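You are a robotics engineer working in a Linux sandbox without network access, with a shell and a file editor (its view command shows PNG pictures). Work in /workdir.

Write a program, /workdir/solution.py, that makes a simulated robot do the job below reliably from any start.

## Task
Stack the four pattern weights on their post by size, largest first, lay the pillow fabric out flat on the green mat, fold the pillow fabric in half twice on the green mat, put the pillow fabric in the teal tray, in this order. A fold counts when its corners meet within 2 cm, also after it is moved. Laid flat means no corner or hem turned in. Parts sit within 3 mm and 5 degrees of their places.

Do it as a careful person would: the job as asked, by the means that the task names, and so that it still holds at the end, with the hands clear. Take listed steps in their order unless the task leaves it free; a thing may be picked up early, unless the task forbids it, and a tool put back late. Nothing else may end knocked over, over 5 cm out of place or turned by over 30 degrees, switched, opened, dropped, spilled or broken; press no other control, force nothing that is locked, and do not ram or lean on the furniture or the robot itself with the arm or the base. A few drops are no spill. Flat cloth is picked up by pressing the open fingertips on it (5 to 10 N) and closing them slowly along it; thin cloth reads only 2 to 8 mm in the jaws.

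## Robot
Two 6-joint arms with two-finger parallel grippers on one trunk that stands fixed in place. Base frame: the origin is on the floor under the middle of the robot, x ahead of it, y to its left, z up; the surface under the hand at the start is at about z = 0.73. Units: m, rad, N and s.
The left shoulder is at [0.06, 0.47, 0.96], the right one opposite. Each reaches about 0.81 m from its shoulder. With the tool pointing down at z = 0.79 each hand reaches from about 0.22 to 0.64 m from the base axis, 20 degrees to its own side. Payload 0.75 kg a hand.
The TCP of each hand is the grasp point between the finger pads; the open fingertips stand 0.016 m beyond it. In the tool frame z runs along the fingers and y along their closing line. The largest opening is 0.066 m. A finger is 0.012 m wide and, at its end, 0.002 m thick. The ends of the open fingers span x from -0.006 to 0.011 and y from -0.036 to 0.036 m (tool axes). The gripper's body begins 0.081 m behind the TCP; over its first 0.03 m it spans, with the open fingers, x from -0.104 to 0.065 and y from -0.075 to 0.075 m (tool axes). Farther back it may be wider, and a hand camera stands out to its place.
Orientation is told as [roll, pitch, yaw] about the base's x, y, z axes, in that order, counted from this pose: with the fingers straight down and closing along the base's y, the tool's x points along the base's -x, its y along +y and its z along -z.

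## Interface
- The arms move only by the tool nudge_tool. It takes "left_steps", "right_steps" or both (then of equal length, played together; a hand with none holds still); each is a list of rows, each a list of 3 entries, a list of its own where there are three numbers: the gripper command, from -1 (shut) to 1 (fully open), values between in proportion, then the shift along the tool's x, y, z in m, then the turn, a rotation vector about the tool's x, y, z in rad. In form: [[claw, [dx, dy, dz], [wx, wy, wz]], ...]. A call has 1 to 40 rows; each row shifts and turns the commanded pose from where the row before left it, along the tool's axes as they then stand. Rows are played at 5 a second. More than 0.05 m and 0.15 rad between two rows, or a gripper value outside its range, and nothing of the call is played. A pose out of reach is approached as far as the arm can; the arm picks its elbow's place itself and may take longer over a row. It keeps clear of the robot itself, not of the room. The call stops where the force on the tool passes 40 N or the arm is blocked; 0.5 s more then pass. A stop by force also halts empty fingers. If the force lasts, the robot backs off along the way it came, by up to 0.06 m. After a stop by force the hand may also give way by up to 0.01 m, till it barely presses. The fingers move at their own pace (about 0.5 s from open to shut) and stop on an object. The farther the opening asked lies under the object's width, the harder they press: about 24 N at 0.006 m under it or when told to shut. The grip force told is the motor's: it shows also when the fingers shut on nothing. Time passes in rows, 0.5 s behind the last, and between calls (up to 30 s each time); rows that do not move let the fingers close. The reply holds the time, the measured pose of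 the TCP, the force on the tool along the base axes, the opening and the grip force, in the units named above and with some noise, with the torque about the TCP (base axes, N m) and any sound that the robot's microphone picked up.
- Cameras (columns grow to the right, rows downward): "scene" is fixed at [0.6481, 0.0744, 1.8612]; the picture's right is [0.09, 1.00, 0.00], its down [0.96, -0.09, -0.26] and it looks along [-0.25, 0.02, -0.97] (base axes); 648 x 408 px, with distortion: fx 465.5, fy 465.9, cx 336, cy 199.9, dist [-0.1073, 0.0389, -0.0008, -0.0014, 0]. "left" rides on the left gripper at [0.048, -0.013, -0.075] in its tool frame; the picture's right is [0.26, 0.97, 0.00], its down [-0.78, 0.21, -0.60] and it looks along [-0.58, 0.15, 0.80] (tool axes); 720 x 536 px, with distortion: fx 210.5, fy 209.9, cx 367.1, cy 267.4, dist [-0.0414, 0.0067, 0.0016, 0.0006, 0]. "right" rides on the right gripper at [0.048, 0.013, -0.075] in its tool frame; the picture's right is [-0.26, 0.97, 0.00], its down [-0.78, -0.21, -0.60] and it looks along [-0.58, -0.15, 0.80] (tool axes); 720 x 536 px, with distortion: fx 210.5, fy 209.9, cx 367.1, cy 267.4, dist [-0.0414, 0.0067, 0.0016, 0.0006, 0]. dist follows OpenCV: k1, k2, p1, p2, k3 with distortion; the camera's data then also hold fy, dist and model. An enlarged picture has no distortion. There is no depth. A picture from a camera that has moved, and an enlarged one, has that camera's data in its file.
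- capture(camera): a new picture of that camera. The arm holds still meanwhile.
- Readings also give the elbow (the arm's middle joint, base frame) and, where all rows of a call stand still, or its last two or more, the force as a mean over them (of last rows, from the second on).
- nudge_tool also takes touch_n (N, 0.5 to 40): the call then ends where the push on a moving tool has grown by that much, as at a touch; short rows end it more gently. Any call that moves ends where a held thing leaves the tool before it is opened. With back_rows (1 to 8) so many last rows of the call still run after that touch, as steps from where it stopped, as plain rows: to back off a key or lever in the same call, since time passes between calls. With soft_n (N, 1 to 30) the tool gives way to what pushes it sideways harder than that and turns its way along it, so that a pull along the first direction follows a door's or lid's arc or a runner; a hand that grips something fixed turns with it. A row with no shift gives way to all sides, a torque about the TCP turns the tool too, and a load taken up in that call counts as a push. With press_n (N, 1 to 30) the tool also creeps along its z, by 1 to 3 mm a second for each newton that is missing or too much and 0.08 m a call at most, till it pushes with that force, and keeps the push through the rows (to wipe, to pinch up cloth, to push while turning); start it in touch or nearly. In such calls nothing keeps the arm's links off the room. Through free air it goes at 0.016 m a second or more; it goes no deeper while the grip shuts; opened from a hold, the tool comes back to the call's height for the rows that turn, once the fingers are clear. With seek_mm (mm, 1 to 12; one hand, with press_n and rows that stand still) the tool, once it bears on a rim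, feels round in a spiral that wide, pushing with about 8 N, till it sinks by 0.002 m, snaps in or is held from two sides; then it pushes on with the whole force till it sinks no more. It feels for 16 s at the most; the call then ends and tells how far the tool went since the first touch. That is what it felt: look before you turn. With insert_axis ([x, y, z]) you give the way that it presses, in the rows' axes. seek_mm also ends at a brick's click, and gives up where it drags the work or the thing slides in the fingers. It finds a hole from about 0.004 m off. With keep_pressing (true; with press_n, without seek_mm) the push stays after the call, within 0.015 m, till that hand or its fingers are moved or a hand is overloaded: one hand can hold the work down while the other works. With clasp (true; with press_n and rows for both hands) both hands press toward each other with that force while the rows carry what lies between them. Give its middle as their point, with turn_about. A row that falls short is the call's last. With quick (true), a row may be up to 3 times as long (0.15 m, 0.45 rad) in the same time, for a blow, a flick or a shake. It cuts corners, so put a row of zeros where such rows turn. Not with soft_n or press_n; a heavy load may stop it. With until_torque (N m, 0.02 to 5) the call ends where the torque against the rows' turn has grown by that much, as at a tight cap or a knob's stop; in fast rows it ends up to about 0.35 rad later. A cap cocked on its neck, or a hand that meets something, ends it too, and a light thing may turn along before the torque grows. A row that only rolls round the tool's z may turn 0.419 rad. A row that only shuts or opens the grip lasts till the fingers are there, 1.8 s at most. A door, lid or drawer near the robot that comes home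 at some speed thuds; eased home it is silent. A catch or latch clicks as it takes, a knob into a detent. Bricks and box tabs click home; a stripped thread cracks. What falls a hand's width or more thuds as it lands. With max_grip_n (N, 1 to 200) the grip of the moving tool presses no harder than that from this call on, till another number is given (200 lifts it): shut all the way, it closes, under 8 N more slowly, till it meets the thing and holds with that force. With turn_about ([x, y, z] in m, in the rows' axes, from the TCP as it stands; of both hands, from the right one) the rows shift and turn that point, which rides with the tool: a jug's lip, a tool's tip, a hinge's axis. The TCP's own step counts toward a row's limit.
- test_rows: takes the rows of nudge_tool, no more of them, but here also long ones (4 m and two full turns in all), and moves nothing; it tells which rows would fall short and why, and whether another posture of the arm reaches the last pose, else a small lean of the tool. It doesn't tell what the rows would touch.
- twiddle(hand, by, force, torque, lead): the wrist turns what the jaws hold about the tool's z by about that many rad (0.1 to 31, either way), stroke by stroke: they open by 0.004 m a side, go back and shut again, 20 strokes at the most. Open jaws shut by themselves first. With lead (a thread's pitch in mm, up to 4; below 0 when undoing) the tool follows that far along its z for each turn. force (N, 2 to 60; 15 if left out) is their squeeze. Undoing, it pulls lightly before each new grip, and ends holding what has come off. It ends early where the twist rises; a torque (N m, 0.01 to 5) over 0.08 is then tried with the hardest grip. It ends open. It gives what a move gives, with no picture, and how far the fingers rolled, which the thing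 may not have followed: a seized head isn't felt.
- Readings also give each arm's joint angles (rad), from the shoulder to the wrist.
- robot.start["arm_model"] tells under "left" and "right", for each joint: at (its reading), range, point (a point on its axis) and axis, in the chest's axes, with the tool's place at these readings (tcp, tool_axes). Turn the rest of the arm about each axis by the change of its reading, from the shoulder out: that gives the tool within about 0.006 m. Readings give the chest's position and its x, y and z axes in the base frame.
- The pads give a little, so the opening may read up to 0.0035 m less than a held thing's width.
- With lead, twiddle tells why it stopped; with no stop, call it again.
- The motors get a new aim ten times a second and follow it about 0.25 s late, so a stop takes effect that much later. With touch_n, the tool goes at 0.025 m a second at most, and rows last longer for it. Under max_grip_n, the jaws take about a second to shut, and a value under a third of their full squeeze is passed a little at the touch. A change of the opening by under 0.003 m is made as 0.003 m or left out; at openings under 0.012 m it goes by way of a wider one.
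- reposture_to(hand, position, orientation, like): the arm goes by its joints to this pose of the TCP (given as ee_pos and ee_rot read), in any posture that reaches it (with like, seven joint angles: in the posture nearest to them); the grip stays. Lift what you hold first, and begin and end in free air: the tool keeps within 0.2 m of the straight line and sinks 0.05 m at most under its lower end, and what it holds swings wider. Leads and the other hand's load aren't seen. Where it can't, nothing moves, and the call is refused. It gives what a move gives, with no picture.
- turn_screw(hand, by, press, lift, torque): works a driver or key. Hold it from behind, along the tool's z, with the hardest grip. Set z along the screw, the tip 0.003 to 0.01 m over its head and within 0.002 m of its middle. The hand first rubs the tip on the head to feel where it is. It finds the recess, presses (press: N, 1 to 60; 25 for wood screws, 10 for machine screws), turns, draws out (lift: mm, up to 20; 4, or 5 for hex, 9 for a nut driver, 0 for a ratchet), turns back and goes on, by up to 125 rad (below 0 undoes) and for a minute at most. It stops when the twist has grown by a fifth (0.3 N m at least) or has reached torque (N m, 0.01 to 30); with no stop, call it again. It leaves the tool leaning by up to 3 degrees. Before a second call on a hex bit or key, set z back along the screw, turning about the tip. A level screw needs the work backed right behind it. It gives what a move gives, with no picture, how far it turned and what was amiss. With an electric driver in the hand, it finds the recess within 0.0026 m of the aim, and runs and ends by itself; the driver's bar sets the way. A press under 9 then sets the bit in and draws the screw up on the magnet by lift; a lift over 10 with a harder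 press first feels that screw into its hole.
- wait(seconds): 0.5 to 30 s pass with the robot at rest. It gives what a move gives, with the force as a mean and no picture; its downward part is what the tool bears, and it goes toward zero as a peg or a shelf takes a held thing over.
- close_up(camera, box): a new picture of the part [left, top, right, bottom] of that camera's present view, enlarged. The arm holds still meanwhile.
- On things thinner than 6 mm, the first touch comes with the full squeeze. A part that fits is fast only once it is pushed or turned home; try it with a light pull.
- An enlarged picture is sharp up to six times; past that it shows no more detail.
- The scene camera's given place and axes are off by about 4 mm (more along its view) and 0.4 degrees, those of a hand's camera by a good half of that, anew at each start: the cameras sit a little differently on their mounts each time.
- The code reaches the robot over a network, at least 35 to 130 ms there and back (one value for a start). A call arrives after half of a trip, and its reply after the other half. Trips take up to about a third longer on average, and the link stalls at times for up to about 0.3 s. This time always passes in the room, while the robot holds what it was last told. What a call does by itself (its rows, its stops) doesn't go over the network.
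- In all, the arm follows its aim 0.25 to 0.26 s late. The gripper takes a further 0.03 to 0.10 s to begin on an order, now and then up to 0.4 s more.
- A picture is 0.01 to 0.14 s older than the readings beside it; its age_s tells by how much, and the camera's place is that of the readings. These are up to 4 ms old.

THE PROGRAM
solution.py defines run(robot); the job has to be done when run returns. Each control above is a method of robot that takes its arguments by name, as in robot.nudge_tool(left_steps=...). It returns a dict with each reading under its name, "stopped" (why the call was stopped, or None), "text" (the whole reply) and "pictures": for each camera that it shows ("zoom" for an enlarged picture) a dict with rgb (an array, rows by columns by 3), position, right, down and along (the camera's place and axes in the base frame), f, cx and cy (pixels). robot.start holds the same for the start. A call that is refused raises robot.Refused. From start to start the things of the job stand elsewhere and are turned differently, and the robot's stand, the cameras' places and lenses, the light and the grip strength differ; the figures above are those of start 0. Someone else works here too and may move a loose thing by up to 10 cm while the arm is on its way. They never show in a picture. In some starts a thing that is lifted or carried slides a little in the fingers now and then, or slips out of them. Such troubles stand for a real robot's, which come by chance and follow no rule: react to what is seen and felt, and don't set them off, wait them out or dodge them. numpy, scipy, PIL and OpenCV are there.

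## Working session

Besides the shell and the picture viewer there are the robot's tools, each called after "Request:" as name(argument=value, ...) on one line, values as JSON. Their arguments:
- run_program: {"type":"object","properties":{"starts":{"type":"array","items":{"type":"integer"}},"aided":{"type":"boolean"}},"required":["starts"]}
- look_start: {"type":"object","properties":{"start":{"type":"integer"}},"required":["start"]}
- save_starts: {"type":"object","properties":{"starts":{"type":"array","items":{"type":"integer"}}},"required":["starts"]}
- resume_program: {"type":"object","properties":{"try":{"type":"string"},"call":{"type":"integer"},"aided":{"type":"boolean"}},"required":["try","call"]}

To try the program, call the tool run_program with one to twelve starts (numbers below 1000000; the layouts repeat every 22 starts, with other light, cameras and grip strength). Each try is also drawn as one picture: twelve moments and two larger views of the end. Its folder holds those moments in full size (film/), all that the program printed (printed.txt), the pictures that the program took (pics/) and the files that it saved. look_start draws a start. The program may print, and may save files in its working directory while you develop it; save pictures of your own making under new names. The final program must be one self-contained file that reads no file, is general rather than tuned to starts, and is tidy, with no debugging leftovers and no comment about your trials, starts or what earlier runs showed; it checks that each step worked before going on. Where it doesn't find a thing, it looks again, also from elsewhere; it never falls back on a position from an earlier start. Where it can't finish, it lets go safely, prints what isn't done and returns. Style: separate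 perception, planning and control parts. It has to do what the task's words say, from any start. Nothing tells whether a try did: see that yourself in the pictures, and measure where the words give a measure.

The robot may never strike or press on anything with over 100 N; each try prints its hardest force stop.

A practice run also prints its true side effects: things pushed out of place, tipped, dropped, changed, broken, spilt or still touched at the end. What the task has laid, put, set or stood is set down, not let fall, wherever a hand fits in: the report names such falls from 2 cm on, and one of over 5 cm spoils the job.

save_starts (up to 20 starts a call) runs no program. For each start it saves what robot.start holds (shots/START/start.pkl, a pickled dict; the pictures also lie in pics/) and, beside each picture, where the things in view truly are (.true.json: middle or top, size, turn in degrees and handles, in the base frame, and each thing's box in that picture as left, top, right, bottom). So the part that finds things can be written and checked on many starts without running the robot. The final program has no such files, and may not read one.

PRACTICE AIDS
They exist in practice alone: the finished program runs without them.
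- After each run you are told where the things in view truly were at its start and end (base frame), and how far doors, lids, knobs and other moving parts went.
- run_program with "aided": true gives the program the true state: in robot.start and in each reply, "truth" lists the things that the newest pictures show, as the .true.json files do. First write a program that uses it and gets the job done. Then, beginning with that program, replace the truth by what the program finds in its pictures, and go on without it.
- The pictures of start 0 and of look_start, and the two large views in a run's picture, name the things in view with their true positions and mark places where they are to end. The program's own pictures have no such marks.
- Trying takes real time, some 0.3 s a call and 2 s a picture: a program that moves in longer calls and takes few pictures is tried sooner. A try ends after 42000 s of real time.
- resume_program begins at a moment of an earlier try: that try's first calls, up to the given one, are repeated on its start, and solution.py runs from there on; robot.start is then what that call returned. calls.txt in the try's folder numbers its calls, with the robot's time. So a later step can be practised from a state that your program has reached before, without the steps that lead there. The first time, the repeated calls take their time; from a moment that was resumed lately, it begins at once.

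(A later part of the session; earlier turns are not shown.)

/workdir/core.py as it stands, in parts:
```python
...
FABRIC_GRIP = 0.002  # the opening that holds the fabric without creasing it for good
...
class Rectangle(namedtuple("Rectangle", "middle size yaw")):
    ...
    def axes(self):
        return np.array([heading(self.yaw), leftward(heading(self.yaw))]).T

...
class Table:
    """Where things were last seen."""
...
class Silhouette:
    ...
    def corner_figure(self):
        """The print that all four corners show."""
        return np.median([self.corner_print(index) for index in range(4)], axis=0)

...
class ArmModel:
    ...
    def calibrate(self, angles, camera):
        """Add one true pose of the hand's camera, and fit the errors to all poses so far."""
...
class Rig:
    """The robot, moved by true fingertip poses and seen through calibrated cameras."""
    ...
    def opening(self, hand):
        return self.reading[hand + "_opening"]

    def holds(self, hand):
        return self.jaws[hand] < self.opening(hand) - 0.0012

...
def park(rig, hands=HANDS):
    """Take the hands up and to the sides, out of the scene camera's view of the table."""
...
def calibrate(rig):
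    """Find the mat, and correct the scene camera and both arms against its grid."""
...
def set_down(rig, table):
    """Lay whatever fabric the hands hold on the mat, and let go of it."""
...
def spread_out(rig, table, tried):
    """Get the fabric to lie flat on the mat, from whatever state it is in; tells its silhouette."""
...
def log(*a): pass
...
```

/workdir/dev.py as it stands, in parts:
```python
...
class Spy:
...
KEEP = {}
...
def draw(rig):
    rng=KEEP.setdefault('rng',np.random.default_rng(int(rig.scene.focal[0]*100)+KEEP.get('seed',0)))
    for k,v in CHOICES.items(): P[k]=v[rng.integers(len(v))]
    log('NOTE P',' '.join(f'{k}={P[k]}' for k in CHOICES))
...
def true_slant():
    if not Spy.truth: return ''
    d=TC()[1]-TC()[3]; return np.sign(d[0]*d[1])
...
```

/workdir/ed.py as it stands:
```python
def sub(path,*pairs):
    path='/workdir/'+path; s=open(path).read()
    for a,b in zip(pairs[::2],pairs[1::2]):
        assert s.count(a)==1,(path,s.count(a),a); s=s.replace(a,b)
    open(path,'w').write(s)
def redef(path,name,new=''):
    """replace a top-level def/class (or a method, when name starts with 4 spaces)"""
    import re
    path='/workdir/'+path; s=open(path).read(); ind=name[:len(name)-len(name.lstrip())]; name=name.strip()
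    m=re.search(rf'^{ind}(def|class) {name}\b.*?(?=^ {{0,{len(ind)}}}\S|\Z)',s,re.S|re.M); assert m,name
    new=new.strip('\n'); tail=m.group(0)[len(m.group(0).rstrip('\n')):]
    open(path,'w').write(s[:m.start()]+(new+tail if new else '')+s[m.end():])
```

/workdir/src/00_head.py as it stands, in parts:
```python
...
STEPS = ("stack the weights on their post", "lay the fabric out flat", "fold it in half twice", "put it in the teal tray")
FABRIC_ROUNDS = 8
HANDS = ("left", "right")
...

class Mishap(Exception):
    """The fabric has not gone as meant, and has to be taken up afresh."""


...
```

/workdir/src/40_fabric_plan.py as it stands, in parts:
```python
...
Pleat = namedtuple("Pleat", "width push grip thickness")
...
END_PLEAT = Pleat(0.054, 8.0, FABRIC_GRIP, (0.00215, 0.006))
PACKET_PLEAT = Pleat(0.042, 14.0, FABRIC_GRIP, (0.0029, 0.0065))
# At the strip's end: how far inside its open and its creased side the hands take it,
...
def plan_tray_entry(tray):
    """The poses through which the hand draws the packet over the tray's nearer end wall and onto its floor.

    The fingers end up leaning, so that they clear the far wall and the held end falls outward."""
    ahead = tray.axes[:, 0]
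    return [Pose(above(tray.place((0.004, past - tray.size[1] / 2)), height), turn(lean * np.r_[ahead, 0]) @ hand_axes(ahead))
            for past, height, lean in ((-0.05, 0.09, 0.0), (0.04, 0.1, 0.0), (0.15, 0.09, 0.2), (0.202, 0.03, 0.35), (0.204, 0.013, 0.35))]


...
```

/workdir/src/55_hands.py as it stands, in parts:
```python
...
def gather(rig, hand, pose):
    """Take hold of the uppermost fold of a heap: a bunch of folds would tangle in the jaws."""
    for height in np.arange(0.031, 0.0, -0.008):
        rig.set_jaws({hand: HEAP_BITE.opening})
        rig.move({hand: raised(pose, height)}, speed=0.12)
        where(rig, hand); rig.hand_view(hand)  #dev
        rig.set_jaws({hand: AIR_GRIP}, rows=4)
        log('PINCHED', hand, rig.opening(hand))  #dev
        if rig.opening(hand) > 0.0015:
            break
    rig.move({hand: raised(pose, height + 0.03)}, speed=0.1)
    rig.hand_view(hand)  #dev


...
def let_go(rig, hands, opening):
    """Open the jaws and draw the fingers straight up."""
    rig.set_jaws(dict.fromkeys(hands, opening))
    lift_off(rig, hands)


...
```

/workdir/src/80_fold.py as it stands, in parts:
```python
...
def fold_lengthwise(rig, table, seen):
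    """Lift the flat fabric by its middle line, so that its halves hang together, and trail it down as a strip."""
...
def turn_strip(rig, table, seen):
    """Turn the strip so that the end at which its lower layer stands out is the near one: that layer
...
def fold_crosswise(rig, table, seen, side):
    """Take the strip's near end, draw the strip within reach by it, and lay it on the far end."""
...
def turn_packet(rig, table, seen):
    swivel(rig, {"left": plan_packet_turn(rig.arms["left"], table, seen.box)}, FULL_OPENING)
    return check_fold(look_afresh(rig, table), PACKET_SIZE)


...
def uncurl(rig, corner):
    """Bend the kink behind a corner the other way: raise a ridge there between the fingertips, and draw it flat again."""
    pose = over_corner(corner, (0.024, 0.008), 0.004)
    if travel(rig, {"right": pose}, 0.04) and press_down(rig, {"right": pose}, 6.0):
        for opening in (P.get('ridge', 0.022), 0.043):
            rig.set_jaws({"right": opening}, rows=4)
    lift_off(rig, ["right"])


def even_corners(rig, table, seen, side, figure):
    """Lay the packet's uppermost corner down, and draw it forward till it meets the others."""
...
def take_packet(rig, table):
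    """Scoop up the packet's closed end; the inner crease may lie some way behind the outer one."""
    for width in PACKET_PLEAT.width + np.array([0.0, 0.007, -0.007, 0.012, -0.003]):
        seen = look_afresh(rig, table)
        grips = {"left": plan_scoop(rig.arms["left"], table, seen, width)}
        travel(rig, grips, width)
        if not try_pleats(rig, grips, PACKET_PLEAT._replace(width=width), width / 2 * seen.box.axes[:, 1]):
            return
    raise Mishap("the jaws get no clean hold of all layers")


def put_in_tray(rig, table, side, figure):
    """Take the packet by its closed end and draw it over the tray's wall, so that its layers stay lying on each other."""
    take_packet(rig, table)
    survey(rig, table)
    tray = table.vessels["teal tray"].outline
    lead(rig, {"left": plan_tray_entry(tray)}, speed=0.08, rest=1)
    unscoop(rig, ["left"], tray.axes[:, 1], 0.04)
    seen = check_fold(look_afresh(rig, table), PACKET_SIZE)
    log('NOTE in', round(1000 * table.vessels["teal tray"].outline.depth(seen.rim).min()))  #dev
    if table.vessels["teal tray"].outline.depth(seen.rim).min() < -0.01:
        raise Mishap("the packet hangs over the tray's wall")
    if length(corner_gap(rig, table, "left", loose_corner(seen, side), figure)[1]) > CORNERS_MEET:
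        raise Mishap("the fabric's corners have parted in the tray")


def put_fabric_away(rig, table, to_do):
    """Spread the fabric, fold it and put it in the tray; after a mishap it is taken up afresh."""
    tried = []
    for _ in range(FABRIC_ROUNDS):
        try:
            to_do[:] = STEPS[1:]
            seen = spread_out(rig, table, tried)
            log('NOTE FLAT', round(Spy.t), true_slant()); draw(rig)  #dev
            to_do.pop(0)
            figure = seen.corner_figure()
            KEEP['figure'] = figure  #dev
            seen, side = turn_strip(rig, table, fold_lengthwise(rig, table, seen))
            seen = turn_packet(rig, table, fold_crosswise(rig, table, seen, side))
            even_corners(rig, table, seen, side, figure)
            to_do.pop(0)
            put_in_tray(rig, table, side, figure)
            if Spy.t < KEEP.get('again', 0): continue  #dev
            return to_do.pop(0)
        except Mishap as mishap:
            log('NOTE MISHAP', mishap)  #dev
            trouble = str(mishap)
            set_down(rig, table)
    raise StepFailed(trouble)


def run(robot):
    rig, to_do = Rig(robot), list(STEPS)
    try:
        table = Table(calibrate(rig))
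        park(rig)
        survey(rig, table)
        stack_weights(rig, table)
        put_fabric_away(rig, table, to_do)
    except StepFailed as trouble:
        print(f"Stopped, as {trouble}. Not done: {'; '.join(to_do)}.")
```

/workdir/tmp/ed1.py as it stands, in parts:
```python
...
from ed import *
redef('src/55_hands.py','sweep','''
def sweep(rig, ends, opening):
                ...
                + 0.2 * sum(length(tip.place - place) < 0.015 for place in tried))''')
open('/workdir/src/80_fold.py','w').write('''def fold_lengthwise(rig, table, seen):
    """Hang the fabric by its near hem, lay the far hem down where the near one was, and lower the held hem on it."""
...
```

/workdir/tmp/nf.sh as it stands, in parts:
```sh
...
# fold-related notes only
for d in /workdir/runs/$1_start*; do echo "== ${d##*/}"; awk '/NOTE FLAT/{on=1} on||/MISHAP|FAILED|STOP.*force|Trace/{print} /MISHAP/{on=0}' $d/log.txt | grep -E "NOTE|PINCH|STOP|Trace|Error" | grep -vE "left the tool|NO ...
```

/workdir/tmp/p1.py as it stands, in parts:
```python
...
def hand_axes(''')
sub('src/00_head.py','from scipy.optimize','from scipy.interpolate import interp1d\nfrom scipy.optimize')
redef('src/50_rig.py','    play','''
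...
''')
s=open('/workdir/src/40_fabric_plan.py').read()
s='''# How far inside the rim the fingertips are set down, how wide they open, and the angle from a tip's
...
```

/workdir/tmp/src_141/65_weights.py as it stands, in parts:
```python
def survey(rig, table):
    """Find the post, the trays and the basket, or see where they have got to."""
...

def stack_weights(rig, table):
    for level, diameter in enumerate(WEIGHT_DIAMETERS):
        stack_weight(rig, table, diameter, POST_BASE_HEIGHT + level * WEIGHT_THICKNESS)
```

View /workdir/tmp/a.png

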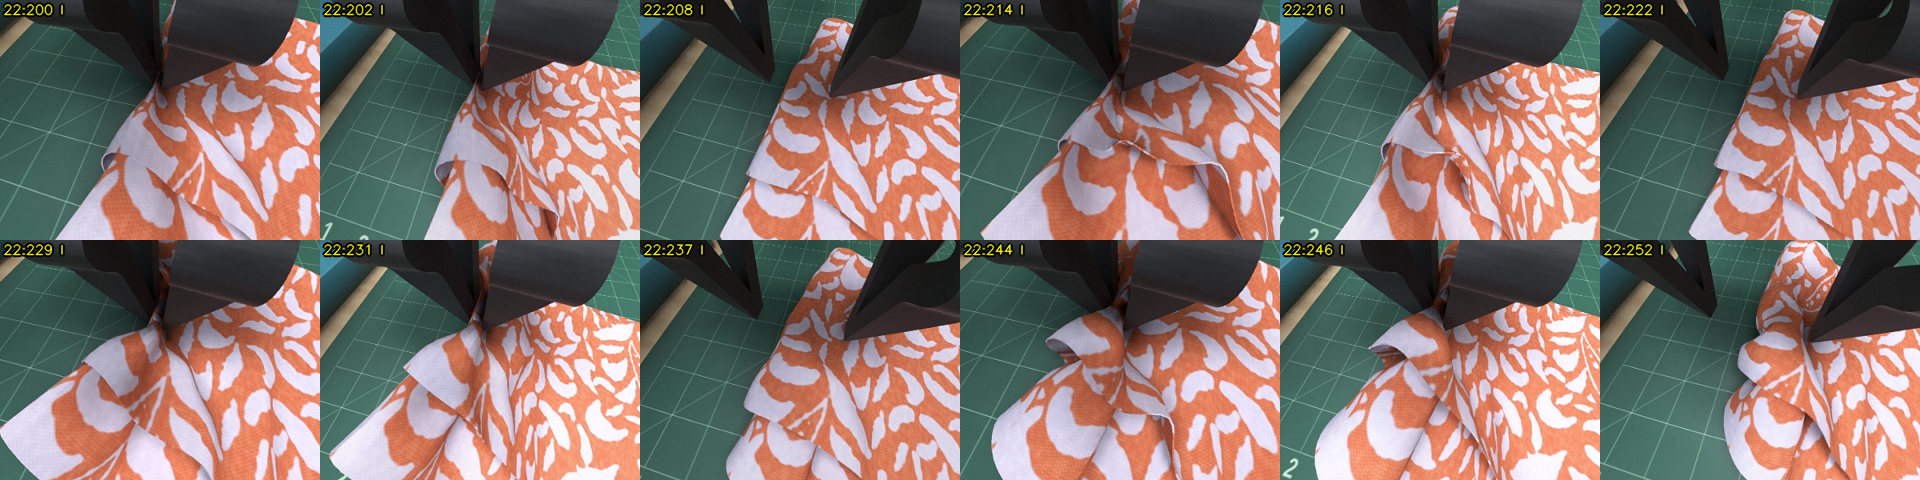

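```bash
cd /workdir && python3 - <<'E'
from ed import *
sub('src/80_fold.py',"PACKET_PLEAT._replace(width=width), width / 2 * seen.box.axes[:, 1])","PACKET_PLEAT._replace(width=width), -width / 2 * seen.box.axes[:, 1])",
'''"""Scoop up the packet's closed end; the inner crease may lie some way behind the outer one."""''','''"""Scoop up the packet's closed end. The finger that bears on it holds still, or it would drag the upper half along."""''',
"np.array([0.0, 0.007, -0.007, 0.012, -0.003])","np.array([0.0, 0.007, -0.005, 0.012])","P.get('ridge', 0.022)","0.019",'tray.axes[:, 1], 0.04)','tray.axes[:, 1], 0.036)')
sub('src/40_fabric_plan.py',"PACKET_PLEAT = Pleat(0.042, 14.0, FABRIC_GRIP, (0.0029, 0.0065))","PACKET_PLEAT = Pleat(0.04, 10.0, FABRIC_GRIP, (0.0028, 0.0065))","(0.202, 0.03, 0.35), (0.204, 0.013, 0.35)","(0.205, 0.03, 0.35), (0.207, 0.013, 0.35)")
E
for d in runs/133_start*; do echo "== ${d##*/}"; awk '/NOTE FLAT/{print; on=1} !on{print} /MISHAP/{if(on)print; on=0}' $d/log.txt | grep -E "NOTE|PINCH|STOP" | grep -v "left the tool" | sed -E 's/^\[([0-9]+) [0-9]+s [0-9]+r\] */\1 /; s/NOTE //; s/stopped in row [0-9]+ //; s/; the commanded.*//; s/PINCHED (.)[a-z]+ 0.0/P\1/; s/the force on the tool passed its limit at/F/; s/\(the readings.*//; s/^[0-9]+ (P[lr]|-?[0-9]+$)/\1/; s/tip \[[^]]*\]/tip/' | cut -c1-60 | tr '\n' '|'; echo; done
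```

```text
== 133_start22
Pl026|57 tip[13,6,-2]|34|66 tip[0,6,1]|-34|75 tip[0,7,1]|-10|Pr018|89 l1:355 r0:21 c1:2|Pl021|104 dis 0 c3:3 c2:3|116 oooo 14 25|116 stretch 1 3|126 oooo 10 23|126 FLAT 166 -1.0|245 MISHAP the jaws get no clean hold of all layers|Pl021|270 tip[25,-2,16]|-45|279 tip[13,8,30]|88|288 tip[13,-1,16]|-32|Pr018|302 no corner l3:415 r2:42|313 tip[0,-23,9]|37|322 tip[-16,-24,12]|38|331 tip[-4,-24,11]|33|Pl018|345 l0:39 r1:424 c1:2|Pr023|357 dis 0 c2:2 c3:1|369 oooo 15 23|369 stretch 0 2|379 oooo 11 20|379 stretch 0 3|389 oooo 7 16|389 FLAT 538 1.0|
== 133_start23
Pl032|57 tip[3,-2,0]|-27|Pr014|71 l1:403 r0:39 c1:2|Pl025|83 dis 0 c3:1 c2:3|95 oooo 11 6|95 stretch 1 3|105 oooo 8 4|105 FLAT 147 -1.0|
== 133_start24
Pl078|50 tipNone|51 MISHAP no corner of the fabric hangs free|55 STOP (left hand): F 87 N |65 STOP (left hand): F 77 N |67 STOP (left hand): F 46 N |Pl046|82 tip[4,-4,1]|-81|91 tip[-1,11,-2]|30|Pr014|105 l2:546 r0:31 c2:105|Pl058|118 dis 243 c3:2 c2:95|132 tip[3,1,3]|-18|Pr014|146 l2:507 r0:25 c2:49|Pl084|158 dis 275 c3:4 c1:161|172 tip[3,-1,1]|-34|181 tip[1,-5,1]|-61|190 tip[1,2,2]|-43|199 tip[-2,-1,1]|-49|Pr014|213 l1:415 r0:30 c1:3|Pl026|228 dis 62 c3:15 c2:2|240 xxoo 31 11|240 rub 0 True|252 xxoo 30 15|252 rub 1 True|263 oooo 14 0|263 stretch 1 3|273 oooo 12 -3|273 stretch 0 2|283 oooo 13 -4|283 relay -1|Pr026|Pl023|303 dis 0 c3:2 c2:1|314 ooox 12 5|314 rub 3 True|325 oooo 22 -1|325 stretch 0 3|335 oooo 26 -3|335 FAILED time|
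== 133_start25
Pl02|57 tip[5,4,-1]|-35|66 tip[4,5,0]|-43|75 tip[5,6,0]|-42|84 tip[-2,7,0]|-32|Pr017|98 l1:356 r0:22 c1:11|Pl034|110 dis 211 c3:1 c2:161|124 tip[5,-3,30]|-6|Pr017|138 l2:448 r3:49 c2:30|Pl024|153 dis 409 c2:70 c2:14|167 tipNone|168 MISHAP no corner of the fabric hangs free|Pl02|195 tipNone|196 MISHAP no corner of the fabric hangs free|Pl041|223 tip[-9,16,20]|-32|232 tip[-6,17,19]|-37|241 tip[-11,5,19]|-2|Pr017|255 l2:473 r3:39 c2:60|Pl024|270 dis 173 c0:111 c1:38|284 tip[37,0,-4]|-85|293 tip[31,-8,2]|13|Pr017|307 l1:433 r0:37 c1:3|Pl024|320 dis 72 c3:2 c2:30|335 ooxx 20 -11|335 relay 1|Pr024|Pl024|359 dis 60 c0:1 c1:7|375 ooxx 10 3|375 FAILED time|
== 133_start26
Pl025|57 tip[-3,1,2]|30|Pr015|71 l1:371 r0:20 c1:2|Pl022|83 dis 0 c3:2 c2:2|95 oooo 17 18|95 stretch 1 3|105 oooo 11 13|105 FLAT 138 -1.0|
== 133_start27
Pl02|57 tip[2,6,1]|-13|Pr02|71 l1:353 r0:17 c1:2|Pl022|83 dis 0 c3:3 c2:4|95 xooo 17 14|95 rub 0 True|106 oooo 24 14|106 stretch 1 3|117 oooo 11 3|117 FLAT 164 -1.0|
== 133_start28
Pl023|57 tip[2,1,0]|12|Pr015|71 l2:463 r0:19 c2:75|Pl019|86 dis 188 c0:121 c2:118|100 tip[2,-5,1]|35|109 tip[-1,-5,0]|16|Pr015|123 l1:413 r0:18 c1:2|Pl023|135 dis 60 c0:57 c2:10|149 tip[11,5,-1]|-89|158 tip[-6,9,2]|60|167 tip[6,7,-1]|-36|Pr015|181 no corner l2:504 r3:30|192 tip[-21,7,14]|73|201 tip[-11,16,15]|-87|210 tip[-10,7,15]|46|219 tip[-3,17,13]|-87|228 tip[-9,8,14]|-24|Pl015|242 no corner l1:37 r2:462|242 MISHAP the fabric shows no long hem|Pl023|269 tip[5,-1,5]|-22|Pr015|283 no corner l1:502 r2:29|294 tip[6,-7,0]|54|303 tip[-3,-6,15]|28|Pl015|317 l0:35 r1:407 c1:2|Pr023|332 dis 79 c2:2 c3:34|344 xoxx 21 36|344 FAILED time|
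== 133_start30
Pl029|57 tip[-1,4,3]|-38|66 tip[-3,7,2]|-16|Pr017|80 l1:373 r0:19 c1:1|Pl02|92 dis 0 c3:2 c2:15|104 xooo 20 7|104 rub 0 True|116 oooo 23 12|116 stretch 1 3|126 oooo 10 5|126 FLAT 164 -1.0|195 MISHAP the fabric's corners do not meet|199 MISHAP a tip of the fabric is out of reach|203 MISHAP a tip of the fabric is out of reach|207 MISHAP a tip of the fabric is out of reach|211 MISHAP a tip of the fabric is out of reach|215 MISHAP a tip of the fabric is out of reach|219 MISHAP a tip of the fabric is out of reach|223 MISHAP a tip of the fabric is out of reach|223 FAILED a tip of the fabric is out of reach|
== 133_start31
Pl024|57 tip[0,14,24]|-44|66 tip[-16,9,17]|32|75 tip[-16,15,25]|37|Pr019|89 l1:380 r0:42 c1:2|Pl026|101 dis 30 c3:14 c2:3|113 oxoo 22 13|113 rub 1 True|124 oxoo 16 -23|124 relay -1|Pr022|Pl024|144 dis 30 c3:15 c2:2|155 oxoo 10 18|155 rub 1 True|166 xxoo 14 -22|166 rub 0 False|170 oxoo 16 -22|170 relay -1|Pr024|Pl026|190 dis 0 c3:1 c2:3|201 oooo 8 21|201 stretch 1 3|212 oooo 9 11|212 FLAT 288 -1.0|
== 133_start32
Pl023|57 tip[3,6,2]|-33|66 tip[0,7,2]|-11|Pr018|80 l1:359 r0:21 c1:7|Pl021|95 dis 299 c3:1 c3:176|109 tip[-1,-8,3]|62|118 tip[14,0,12]|11|Pl016|132 l2:33 r3:413 c3:2|Pr023|144 dis 60 c0:20 c2:5|158 tip[9,13,0]|-64|167 tip[-44,14,8]|77|176 tip[134,6,-11]|88|185 tipNone|186 MISHAP no corner of the fabric hangs free|Pr021|218 tip[-8,18,5]|59|227 tip[-28,15,8]|75|236 tip[-21,8,6]|-90|245 tip[-21,16,6]|75|254 tip[14,35,8]|38|Pl|269 tip[-28,24,6]|-23|Pl016|283 l1:38 r0:399 c0:2|Pr023|295 dis 161 c3:2 c2:110|309 tip[64,13,-4]|68|318 tip[-3,11,2]|-81|327 tip[0,9,2]|78|336 tip[-3,10,3]|-81|345 tip[2,7,1]|78|Pl018|359 no corner l2:24 r1:490|359 FAILED time|
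== 133_start33
Pl025|57 tip[8,8,1]|-14|Pr015|71 l1:361 r0:31 c1:1|Pl025|86 dis 30 c3:17 c2:3|98 oxoo 13 7|98 rub 1 True|110 oxoo 8 27|110 relay -1|Pr025|Pl077|133 dis 0 c3:4 c2:3|144 ooox 6 19|144 rub 3 True|156 oooo 16 19|156 stretch 0 3|166 oooo 10 19|166 FLAT 232 -1.0|223 MISHAP the jaws get no clean hold of all layers|Pr08|252 tip[-2,10,0]|-50|261 tip[3,11,0]|-45|270 tip[0,8,0]|-88|279 tip[61,24,-3]|83|288 tip[0,6,0]|-89|Pl01|303 tip[2,9,1]|-61|Pl|310 MISHAP no corner of the fabric hangs free|Pr025|326 FAILED time|
== 133_start34
Pl02|57 tip[-4,6,1]|-17|Pr015|71 l1:368 r0:20 c1:13|Pl022|83 dis 60 c3:2 c2:11|95 oooo 15 -12|95 stretch 1 3|106 oooo 15 -19|106 stretch 0 3|116 oooo 9 -21|116 relay -1|Pr022|Pl02|136 dis 0 c3:2 c2:2|147 oooo 7 24|147 stretch 1 3|158 oooo 8 23|158 stretch 0 3|168 oooo 7 21|168 FLAT 231 -1.0|
```

```bash
cd /workdir && python3 - <<'E'
from ed import *
sub('src/00_head.py',"class Mishap(Exception):","class Mishap(StepFailed):","FABRIC_ROUNDS = 8","FABRIC_ROUNDS = 14")
sub('src/55_hands.py','''        if rig.opening(hand) > 0.0015:
            break
''','''        if rig.opening(hand) > 0.005:
            let_go(rig, [hand], 0.02)
            raise Mishap("the jaws have caught more than a fold")
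        if rig.opening(hand) > 0.0015:
            break
''')
redef('src/80_fold.py','put_fabric_away','''
def put_fabric_away(rig, table, to_do):
    """Spread the fabric, fold it and put it in the tray; after a mishap it is taken up afresh."""
    tried = []
    for spare in reversed(range(FABRIC_ROUNDS)):
        try:
            to_do[:] = STEPS[1:]
            set_down(rig, table)
            flat = spread_out(rig, table, tried)
            log('NOTE FLAT', round(Spy.t), true_slant()); draw(rig); KEEP['figure'] = flat.corner_figure()  #dev
            to_do.pop(0)
            strip, side = turn_strip(rig, table, fold_lengthwise(rig, table, flat))
            packet = turn_packet(rig, table, fold_crosswise(rig, table, strip, side))
            even_corners(rig, table, packet, side, flat.corner_figure())
            to_do.pop(0)
            put_in_tray(rig, table, side, flat.corner_figure())
            if Spy.t < KEEP.get('again', 0): continue  #dev
            to_do.pop(0)
            return
        except Mishap:
            log('NOTE MISHAP', traceback.format_exc().split('Mishap: ')[-1].strip())  #dev
            if not spare:
                raise


def withdraw(rig, table):
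    """Set down whatever the hands still hold, and take them clear."""
    if rig.jaws["right"] == 0 and rig.holds("right"):
        set_weight_down(rig, table)
    set_down(rig, table)
    park(rig)
''')
redef('src/80_fold.py','run','''
def run(robot):
    rig, table, to_do = Rig(robot), None, list(STEPS)
    try:
        table = Table(calibrate(rig))
        stack_weights(rig, table)
        put_fabric_away(rig, table, to_do)
    except (StepFailed, robot.Refused) as trouble:
        print(f"Stopped, as {trouble}. Not done: {'; '.join(to_do)}.")
    try:
        withdraw(rig, table)
    except (StepFailed, robot.Refused) as trouble:
        print(f"The hands are not clear, as {trouble}.")
''')
sub('src/65_weights.py','''def stack_weights(rig, table):
''','''def stack_weights(rig, table):
    park(rig)
    survey(rig, table)
''')
E
grep -n "NOTE\|STOP\|hole\|lower\|weight 0\|>>" runs/093_start9/log.txt | cut -c1-210 | sed -n 1,75p
```

```text
52:[40 34s 64r] weight 0.058 [ 0.3824 -0.4255] 0.81 ('off', [0.4, 0.5], 0.744)
53:[40 34s 64r] weight 0.05 [ 0.3399 -0.338 ] 0.89 ('off', [-0.1, 0.0], 0.744)
54:[40 34s 65r] weight 0.042 [ 0.3143 -0.4116] 0.82 ('off', [0.3, 0.4], 0.744)
55:[40 34s 65r] weight 0.034 [ 0.4306 -0.36  ] 0.91 ('off', [0.6, 0.0], 0.744)
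56:[43 39s 69r] weight 0.058 [ 0.3806 -0.4259] 0.76 ('off', [-1.4, 0.1], 0.744)
61:[49 48s 81r] hole [ 0.0015 -0.0001] 0.7428732514381409 ('off', [0.1, -0.1], 0.852) [0.58, 0.64, 0.71, 0.74, 0.73, 0.66, 0.61, 0.52] 0.847176219256249
63:[50 50s 83r] lower [-2.1 -4.5 -9.6] [5.6, -0.4, -3.3]
64:[51 50s 85r] lower [3.6 4.9 0.3] [-6.6, -1.5, -1.5]
65:[52 51s 86r] lower [-2.5 -2.5 -4.6] [8.5, 1.5, -4.7]
66:[53 52s 87r] lower [1.  0.3 0.8] [-6.7, -1.3, -0.1]
67:[54 53s 88r] lower [ 0.5  0.5 -0.2] [-0.1, -0.8, -0.2]
68:[55 54s 90r] lower [-1.5 -0.4 -2.5] [-6.5, -0.5, -1.5]
69:[56 56s 91r] lower [-1.8 -0.2 -3. ] [-7.5, -0.7, -0.5]
70:[57 57s 93r] lower [4.  0.1 0.3] [-8.7, -1.7, 1.1]
73:[62 60s 98r] NOTE stack 1.1 0.78
74:[65 64s 102r] weight 0.05 [ 0.3381 -0.3385] 0.87 ('off', [-1.9, -0.5], 0.744)
79:[71 72s 114r] hole [-0.0002 -0.0002] 0.7386587262153625 ('off', [-0.1, -0.0], 0.851) [0.41, 0.47, 0.54, 0.6, 0.64, 0.69, 0.73, 0.74] 0.8498704278308151
81:[72 74s 116r] lower [-2.2 -2.9 -6.9] [-1.2, 0.1, -3.0]
82:[73 74s 118r] lower [2.5 4.6 0.7] [-7.5, -0.7, -0.6]
83:[74 75s 119r] lower [-1.4 -1.1 -4.4] [7.9, 0.5, -2.9]
84:[75 76s 120r] lower [ 2.1 -0.3 -1.4] [-7.2, -1.1, -0.6]
85:[76 77s 121r] lower [-0.8 -0.1 -2.4] [1.6, -0.1, -0.3]
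86:[77 78s 123r] lower [-1.1  0.1 -1.4] [-2.8, -0.5, -0.2]
87:[78 79s 125r] lower [-0.7 -0.1 -2. ] [-3.4, -0.9, 0.0]
88:[79 80s 127r] lower [0.7 0.1 3.5] [-8.9, -2.5, 10.2]
89:[79 80s 127r] NOTE back
90:[80 83s 133r]    >> nudge_tool ['stopped in row 12 (right hand): the held thing left the tool; the commanded pose is now the measured one']
91:[80 83s 133r] STOP stopped in row 12 (right hand): the held thing left the tool; the commanded pose is now the measured one
93:[87 92s 142r] NOTE stack 3.8 0.49
98:[90 95s 149r] weight 0.05 [ 0.4323 -0.3715] 0.79 ('off', [-1.7, -1.5], 0.758)
99:[90 95s 149r] weight 0.042 [ 0.3142 -0.4118] 0.81 ('off', [0.2, 0.2], 0.744)
100:[90 95s 149r] weight 0.034 [ 0.3161 -0.4106] 0.42 ('off', [-114.9, -50.6], 0.744)
101:[93 101s 153r] weight 0.05 [ 0.4375 -0.371 ] 0.64 ('off', [3.5, -1.0], 0.758)
106:[96 104s 159r] weight 0.05 [ 0.4323 -0.3715] 0.79 ('off', [-1.7, -1.5], 0.758)
107:[96 104s 159r] weight 0.042 [ 0.3142 -0.4118] 0.81 ('off', [0.2, 0.2], 0.744)
108:[96 104s 160r] weight 0.034 [ 0.3162 -0.4105] 0.43 ('off', [-114.8, -50.5], 0.744)
109:[99 109s 163r] weight 0.05 [ 0.4372 -0.3707] 0.64 ('off', [3.2, -0.7], 0.758)
114:[102 112s 169r] weight 0.05 [ 0.4323 -0.3715] 0.79 ('off', [-1.7, -1.5], 0.758)
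115:[102 112s 169r] weight 0.042 [ 0.3142 -0.4118] 0.81 ('off', [0.2, 0.2], 0.744)
116:[102 112s 169r] weight 0.034 [ 0.3162 -0.4106] 0.43 ('off', [-114.8, -50.6], 0.744)
117:[105 117s 173r] weight 0.05 [ 0.4372 -0.3708] 0.64 ('off', [3.2, -0.8], 0.758)
122:[108 120s 179r] weight 0.05 [ 0.4323 -0.3715] 0.79 ('off', [-1.7, -1.5], 0.758)
123:[108 120s 179r] weight 0.042 [ 0.3142 -0.4118] 0.81 ('off', [0.2, 0.2], 0.744)
124:[108 120s 180r] weight 0.034 [ 0.3161 -0.4104] 0.43 ('off', [-114.9, -50.4], 0.744)
125:[111 125s 184r] weight 0.05 [ 0.437  -0.3708] 0.63 ('off', [3.0, -0.8], 0.758)
130:[114 128s 191r] weight 0.05 [ 0.4323 -0.3715] 0.79 ('off', [-1.7, -1.5], 0.758)
131:[114 128s 191r] weight 0.042 [ 0.3142 -0.4118] 0.81 ('off', [0.2, 0.2], 0.744)
132:[114 128s 191r] weight 0.034 [ 0.3163 -0.4107] 0.42 ('off', [-114.7, -50.7], 0.744)
133:[117 133s 195r] weight 0.05 [ 0.4374 -0.371 ] 0.65 ('off', [3.4, -1.0], 0.758)
134:[117 133s 195r] NOTE FAILED a pattern weight does not go on the post
```

```bash
cd /workdir; ls src; wc -l src/*; cat src/65_weights.py
```

```text
00_head.py
10_view.py
15_things.py
20_fabric_view.py
30_arm.py
35_reach.py
38_weight_plan.py
40_fabric_plan.py
50_rig.py
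55_hands.py
60_calib.py
65_weights.py
75_fabric.py
80_fold.py
   151 src/00_head.py
   209 src/10_view.py
   123 src/15_things.py
   275 src/20_fabric_view.py
   140 src/30_arm.py
    70 src/35_reach.py
    26 src/38_weight_plan.py
   290 src/40_fabric_plan.py
   178 src/50_rig.py
   146 src/55_hands.py
    62 src/60_calib.py
   142 src/65_weights.py
   251 src/75_fabric.py
   221 src/80_fold.py
  2284 total
def survey(rig, table):
    """Find the post, the trays and the basket, or see where they have got to."""
    for _ in range(3):
        view = rig.scene_view()
        table.see_post(view)
        guesses = {name: (vessel.outline.middle, 0.12) for name, vessel in table.vessels.items()}
        if len(guesses) < len(VESSELS):
            fabric = fabric_extent(view)
            guesses = {"teal tray": (teal_patch(view), 0.08), "basket": (fabric and fabric.middle, 0.08),
                       "weight tray": (table.post, 0.35)}
        for name, (near, spread) in guesses.items():
            if near is not None:
                table.see_vessel(view, name, near, spread)
        if table.post is not None and len(table.vessels) == len(VESSELS):
            return
    raise StepFailed("the post, the trays and the basket are not all to be seen")


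def seek_weight(rig, table, diameter):
    """Find a weight with the scene camera: first in its tray, then in ever wider rings around it."""
    park(rig, ["right"])
    survey(rig, table)
    tray = table.vessels["weight tray"].outline
    for near in [tray.middle] + [tray.middle + radius * heading(angle) for radius in (0.2, 0.4)
                                 for angle in np.arange(-1.6, 1.7, 0.16 / radius)]:
        view = rig.scene_view(above(Rectangle(near, np.full(2, 0.3), 0.0).corners))
        if diameter in [size for size in WEIGHT_DIAMETERS if size <= diameter and table.see_weight(view, size, near, 0.14)]:
            return
    raise StepFailed("a pattern weight is not to be seen")


def take_weight(rig, table, diameter):
    """Grip a weight after a close look at it; tells the pose of the grip, or None if there was none."""
    arm, opening = rig.arms["right"], min(diameter + 0.014, FULL_OPENING)
    for _ in range(3):
        expected, pose = table.weights[diameter], plan_weight_grasp(arm, table, diameter, opening)
        travel(rig, {"right": pose}, opening)
        rig.move({"right": raised(pose, 0.075)}, rest=1)
        view = rig.hand_view("right")
        if not table.see_weight(view, diameter, expected, 0.12):
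            return None
        if length(table.weights[diameter] - expected) < 0.012:
            break
    pose = plan_weight_grasp(arm, table, diameter, opening)
    rig.steer("right", raised(pose, 0.02), 0.15)
    where(rig, 'right')  #dev
    rig.steer("right", pose)
    where(rig, 'right'); log('grasp', pose.point)  #dev
    rig.set_jaws({"right": 0.0})
    where(rig, 'right')  #dev
    rig.move({"right": raised(pose, 0.02)}, speed=0.05)
    if abs(rig.opening("right") - diameter + 0.001) > 0.004:
        let_go(rig, ["right"], opening)
        return None
    return pose


def sight_post(rig, table, diameter):
    """From beside the post, see where it stands and how the weight sits in the hand.

    Tells the way from the weight's hole to the fingertips; None if either is not to be seen."""
    arm = rig.arms["right"]
    for _ in range(3):
        aside = leftward(arm.outward(table.post))
        aside *= np.copysign(0.105, (rig.goal("right").point[:2] - table.post) @ aside)
        travel(rig, {"right": Pose(above(table.post + aside), plan_threading(arm, table.post))}, rest=1)
        view, tip = rig.hand_view("right"), rig.tip("right").point
        hole, score = max((find_weight(view, diameter, tip, 0.02, tip[2] - TABLE_Z - under, 0.0003)
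                           for under in WEIGHT_UNDER_TIPS + np.arange(-0.002, 0.0071, 0.001)), key=lambda fit: fit[1])
        log('hole', hole - tip[:2], score, off_truth(diameter, hole), [round(find_weight(view, diameter, tip, 0.02, tip[2] - TABLE_Z - u, 0.0003)[1], 2) for u in np.arange(0.001, 0.009, 0.001)], tip[2])  #dev
        if not rig.holds("right") or score < 0.4:
            return None
        expected, seen = table.post, find_post(view, table.post, 0.13)
        if seen is None:
            park(rig, ["right"])
            survey(rig, table)
            continue
        table.post = seen
        if length(seen - expected) < 0.012:
            return tip[:2] - hole
    return None


def thread_weight(rig, table, diameter, seat):
    """Slide the held weight down the post to its seat; False if it does not go on."""
    offset = sight_post(rig, table, diameter)
    if offset is None:
        return False
    pose = Pose(above(table.post + offset, WEIGHT_UNDER_TIPS), rig.goal("right").axes)

    def lower_to(height, speed=0.05):
        rig.steer("right", raised(pose, height), speed)
        log('lower', (1000 * (rig.tip('right').point - raised(pose, height).point)).round(1), rig.reading['right_wrist_force'])  #dev
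        return rig.holds("right") and rig.tip("right").point[2] - raised(pose, height).point[2] < 0.0035

    lower_to(POST_HEIGHT + 0.022, 0.15)
    for gap in (0.013, 0.007, 0.003):
        lower_to(POST_HEIGHT + gap)
    if not all(lower_to(height) for height in np.linspace(POST_HEIGHT - 0.006, seat + 0.001, 4)):
        return False
    seen = find_post(rig.hand_view("right"), table.post, 0.02, least_score=0.2)
    return seen is not None and length(seen - table.post) < 0.008


def is_stacked(rig, table, diameter, seat):
    """Look down on the post for a weight at its seat."""
    travel(rig, {"right": Pose(above(table.post), plan_threading(rig.arms["right"], table.post))}, FULL_OPENING, rest=1)
    view = rig.hand_view("right")
    post = find_post(view, table.post, 0.13)
    if post is None:
        return False
    table.post = post
    middle, score = find_disc(view, post, 0.01, [diameter], seat + WEIGHT_THICKNESS, 0.0005)
    log('NOTE', f'stack {1000 * length(middle - post):.1f} {score:.2f}')  #dev
    return score > 0.5 and length(middle - post) < 0.003


def stack_weight(rig, table, diameter, seat):
    opening = min(diameter + 0.012, FULL_OPENING)
    for attempt in range(6):
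        if attempt or diameter not in table.weights:
            seek_weight(rig, table, diameter)
        grasp = take_weight(rig, table, diameter)
        if grasp is None:
            continue
        if not thread_weight(rig, table, diameter, seat) and rig.holds("right"):
            log('NOTE back')  #dev
            travel(rig, {"right": grasp})
            rig.move({"right": raised(grasp, 0.002)}, speed=0.1)
        let_go(rig, ["right"], opening)
        if is_stacked(rig, table, diameter, seat):
            return
    raise StepFailed("a pattern weight does not go on the post")


def stack_weights(rig, table):
    park(rig)
    survey(rig, table)
    for level, diameter in enumerate(WEIGHT_DIAMETERS):
        stack_weight(rig, table, diameter, POST_BASE_HEIGHT + level * WEIGHT_THICKNESS)
```

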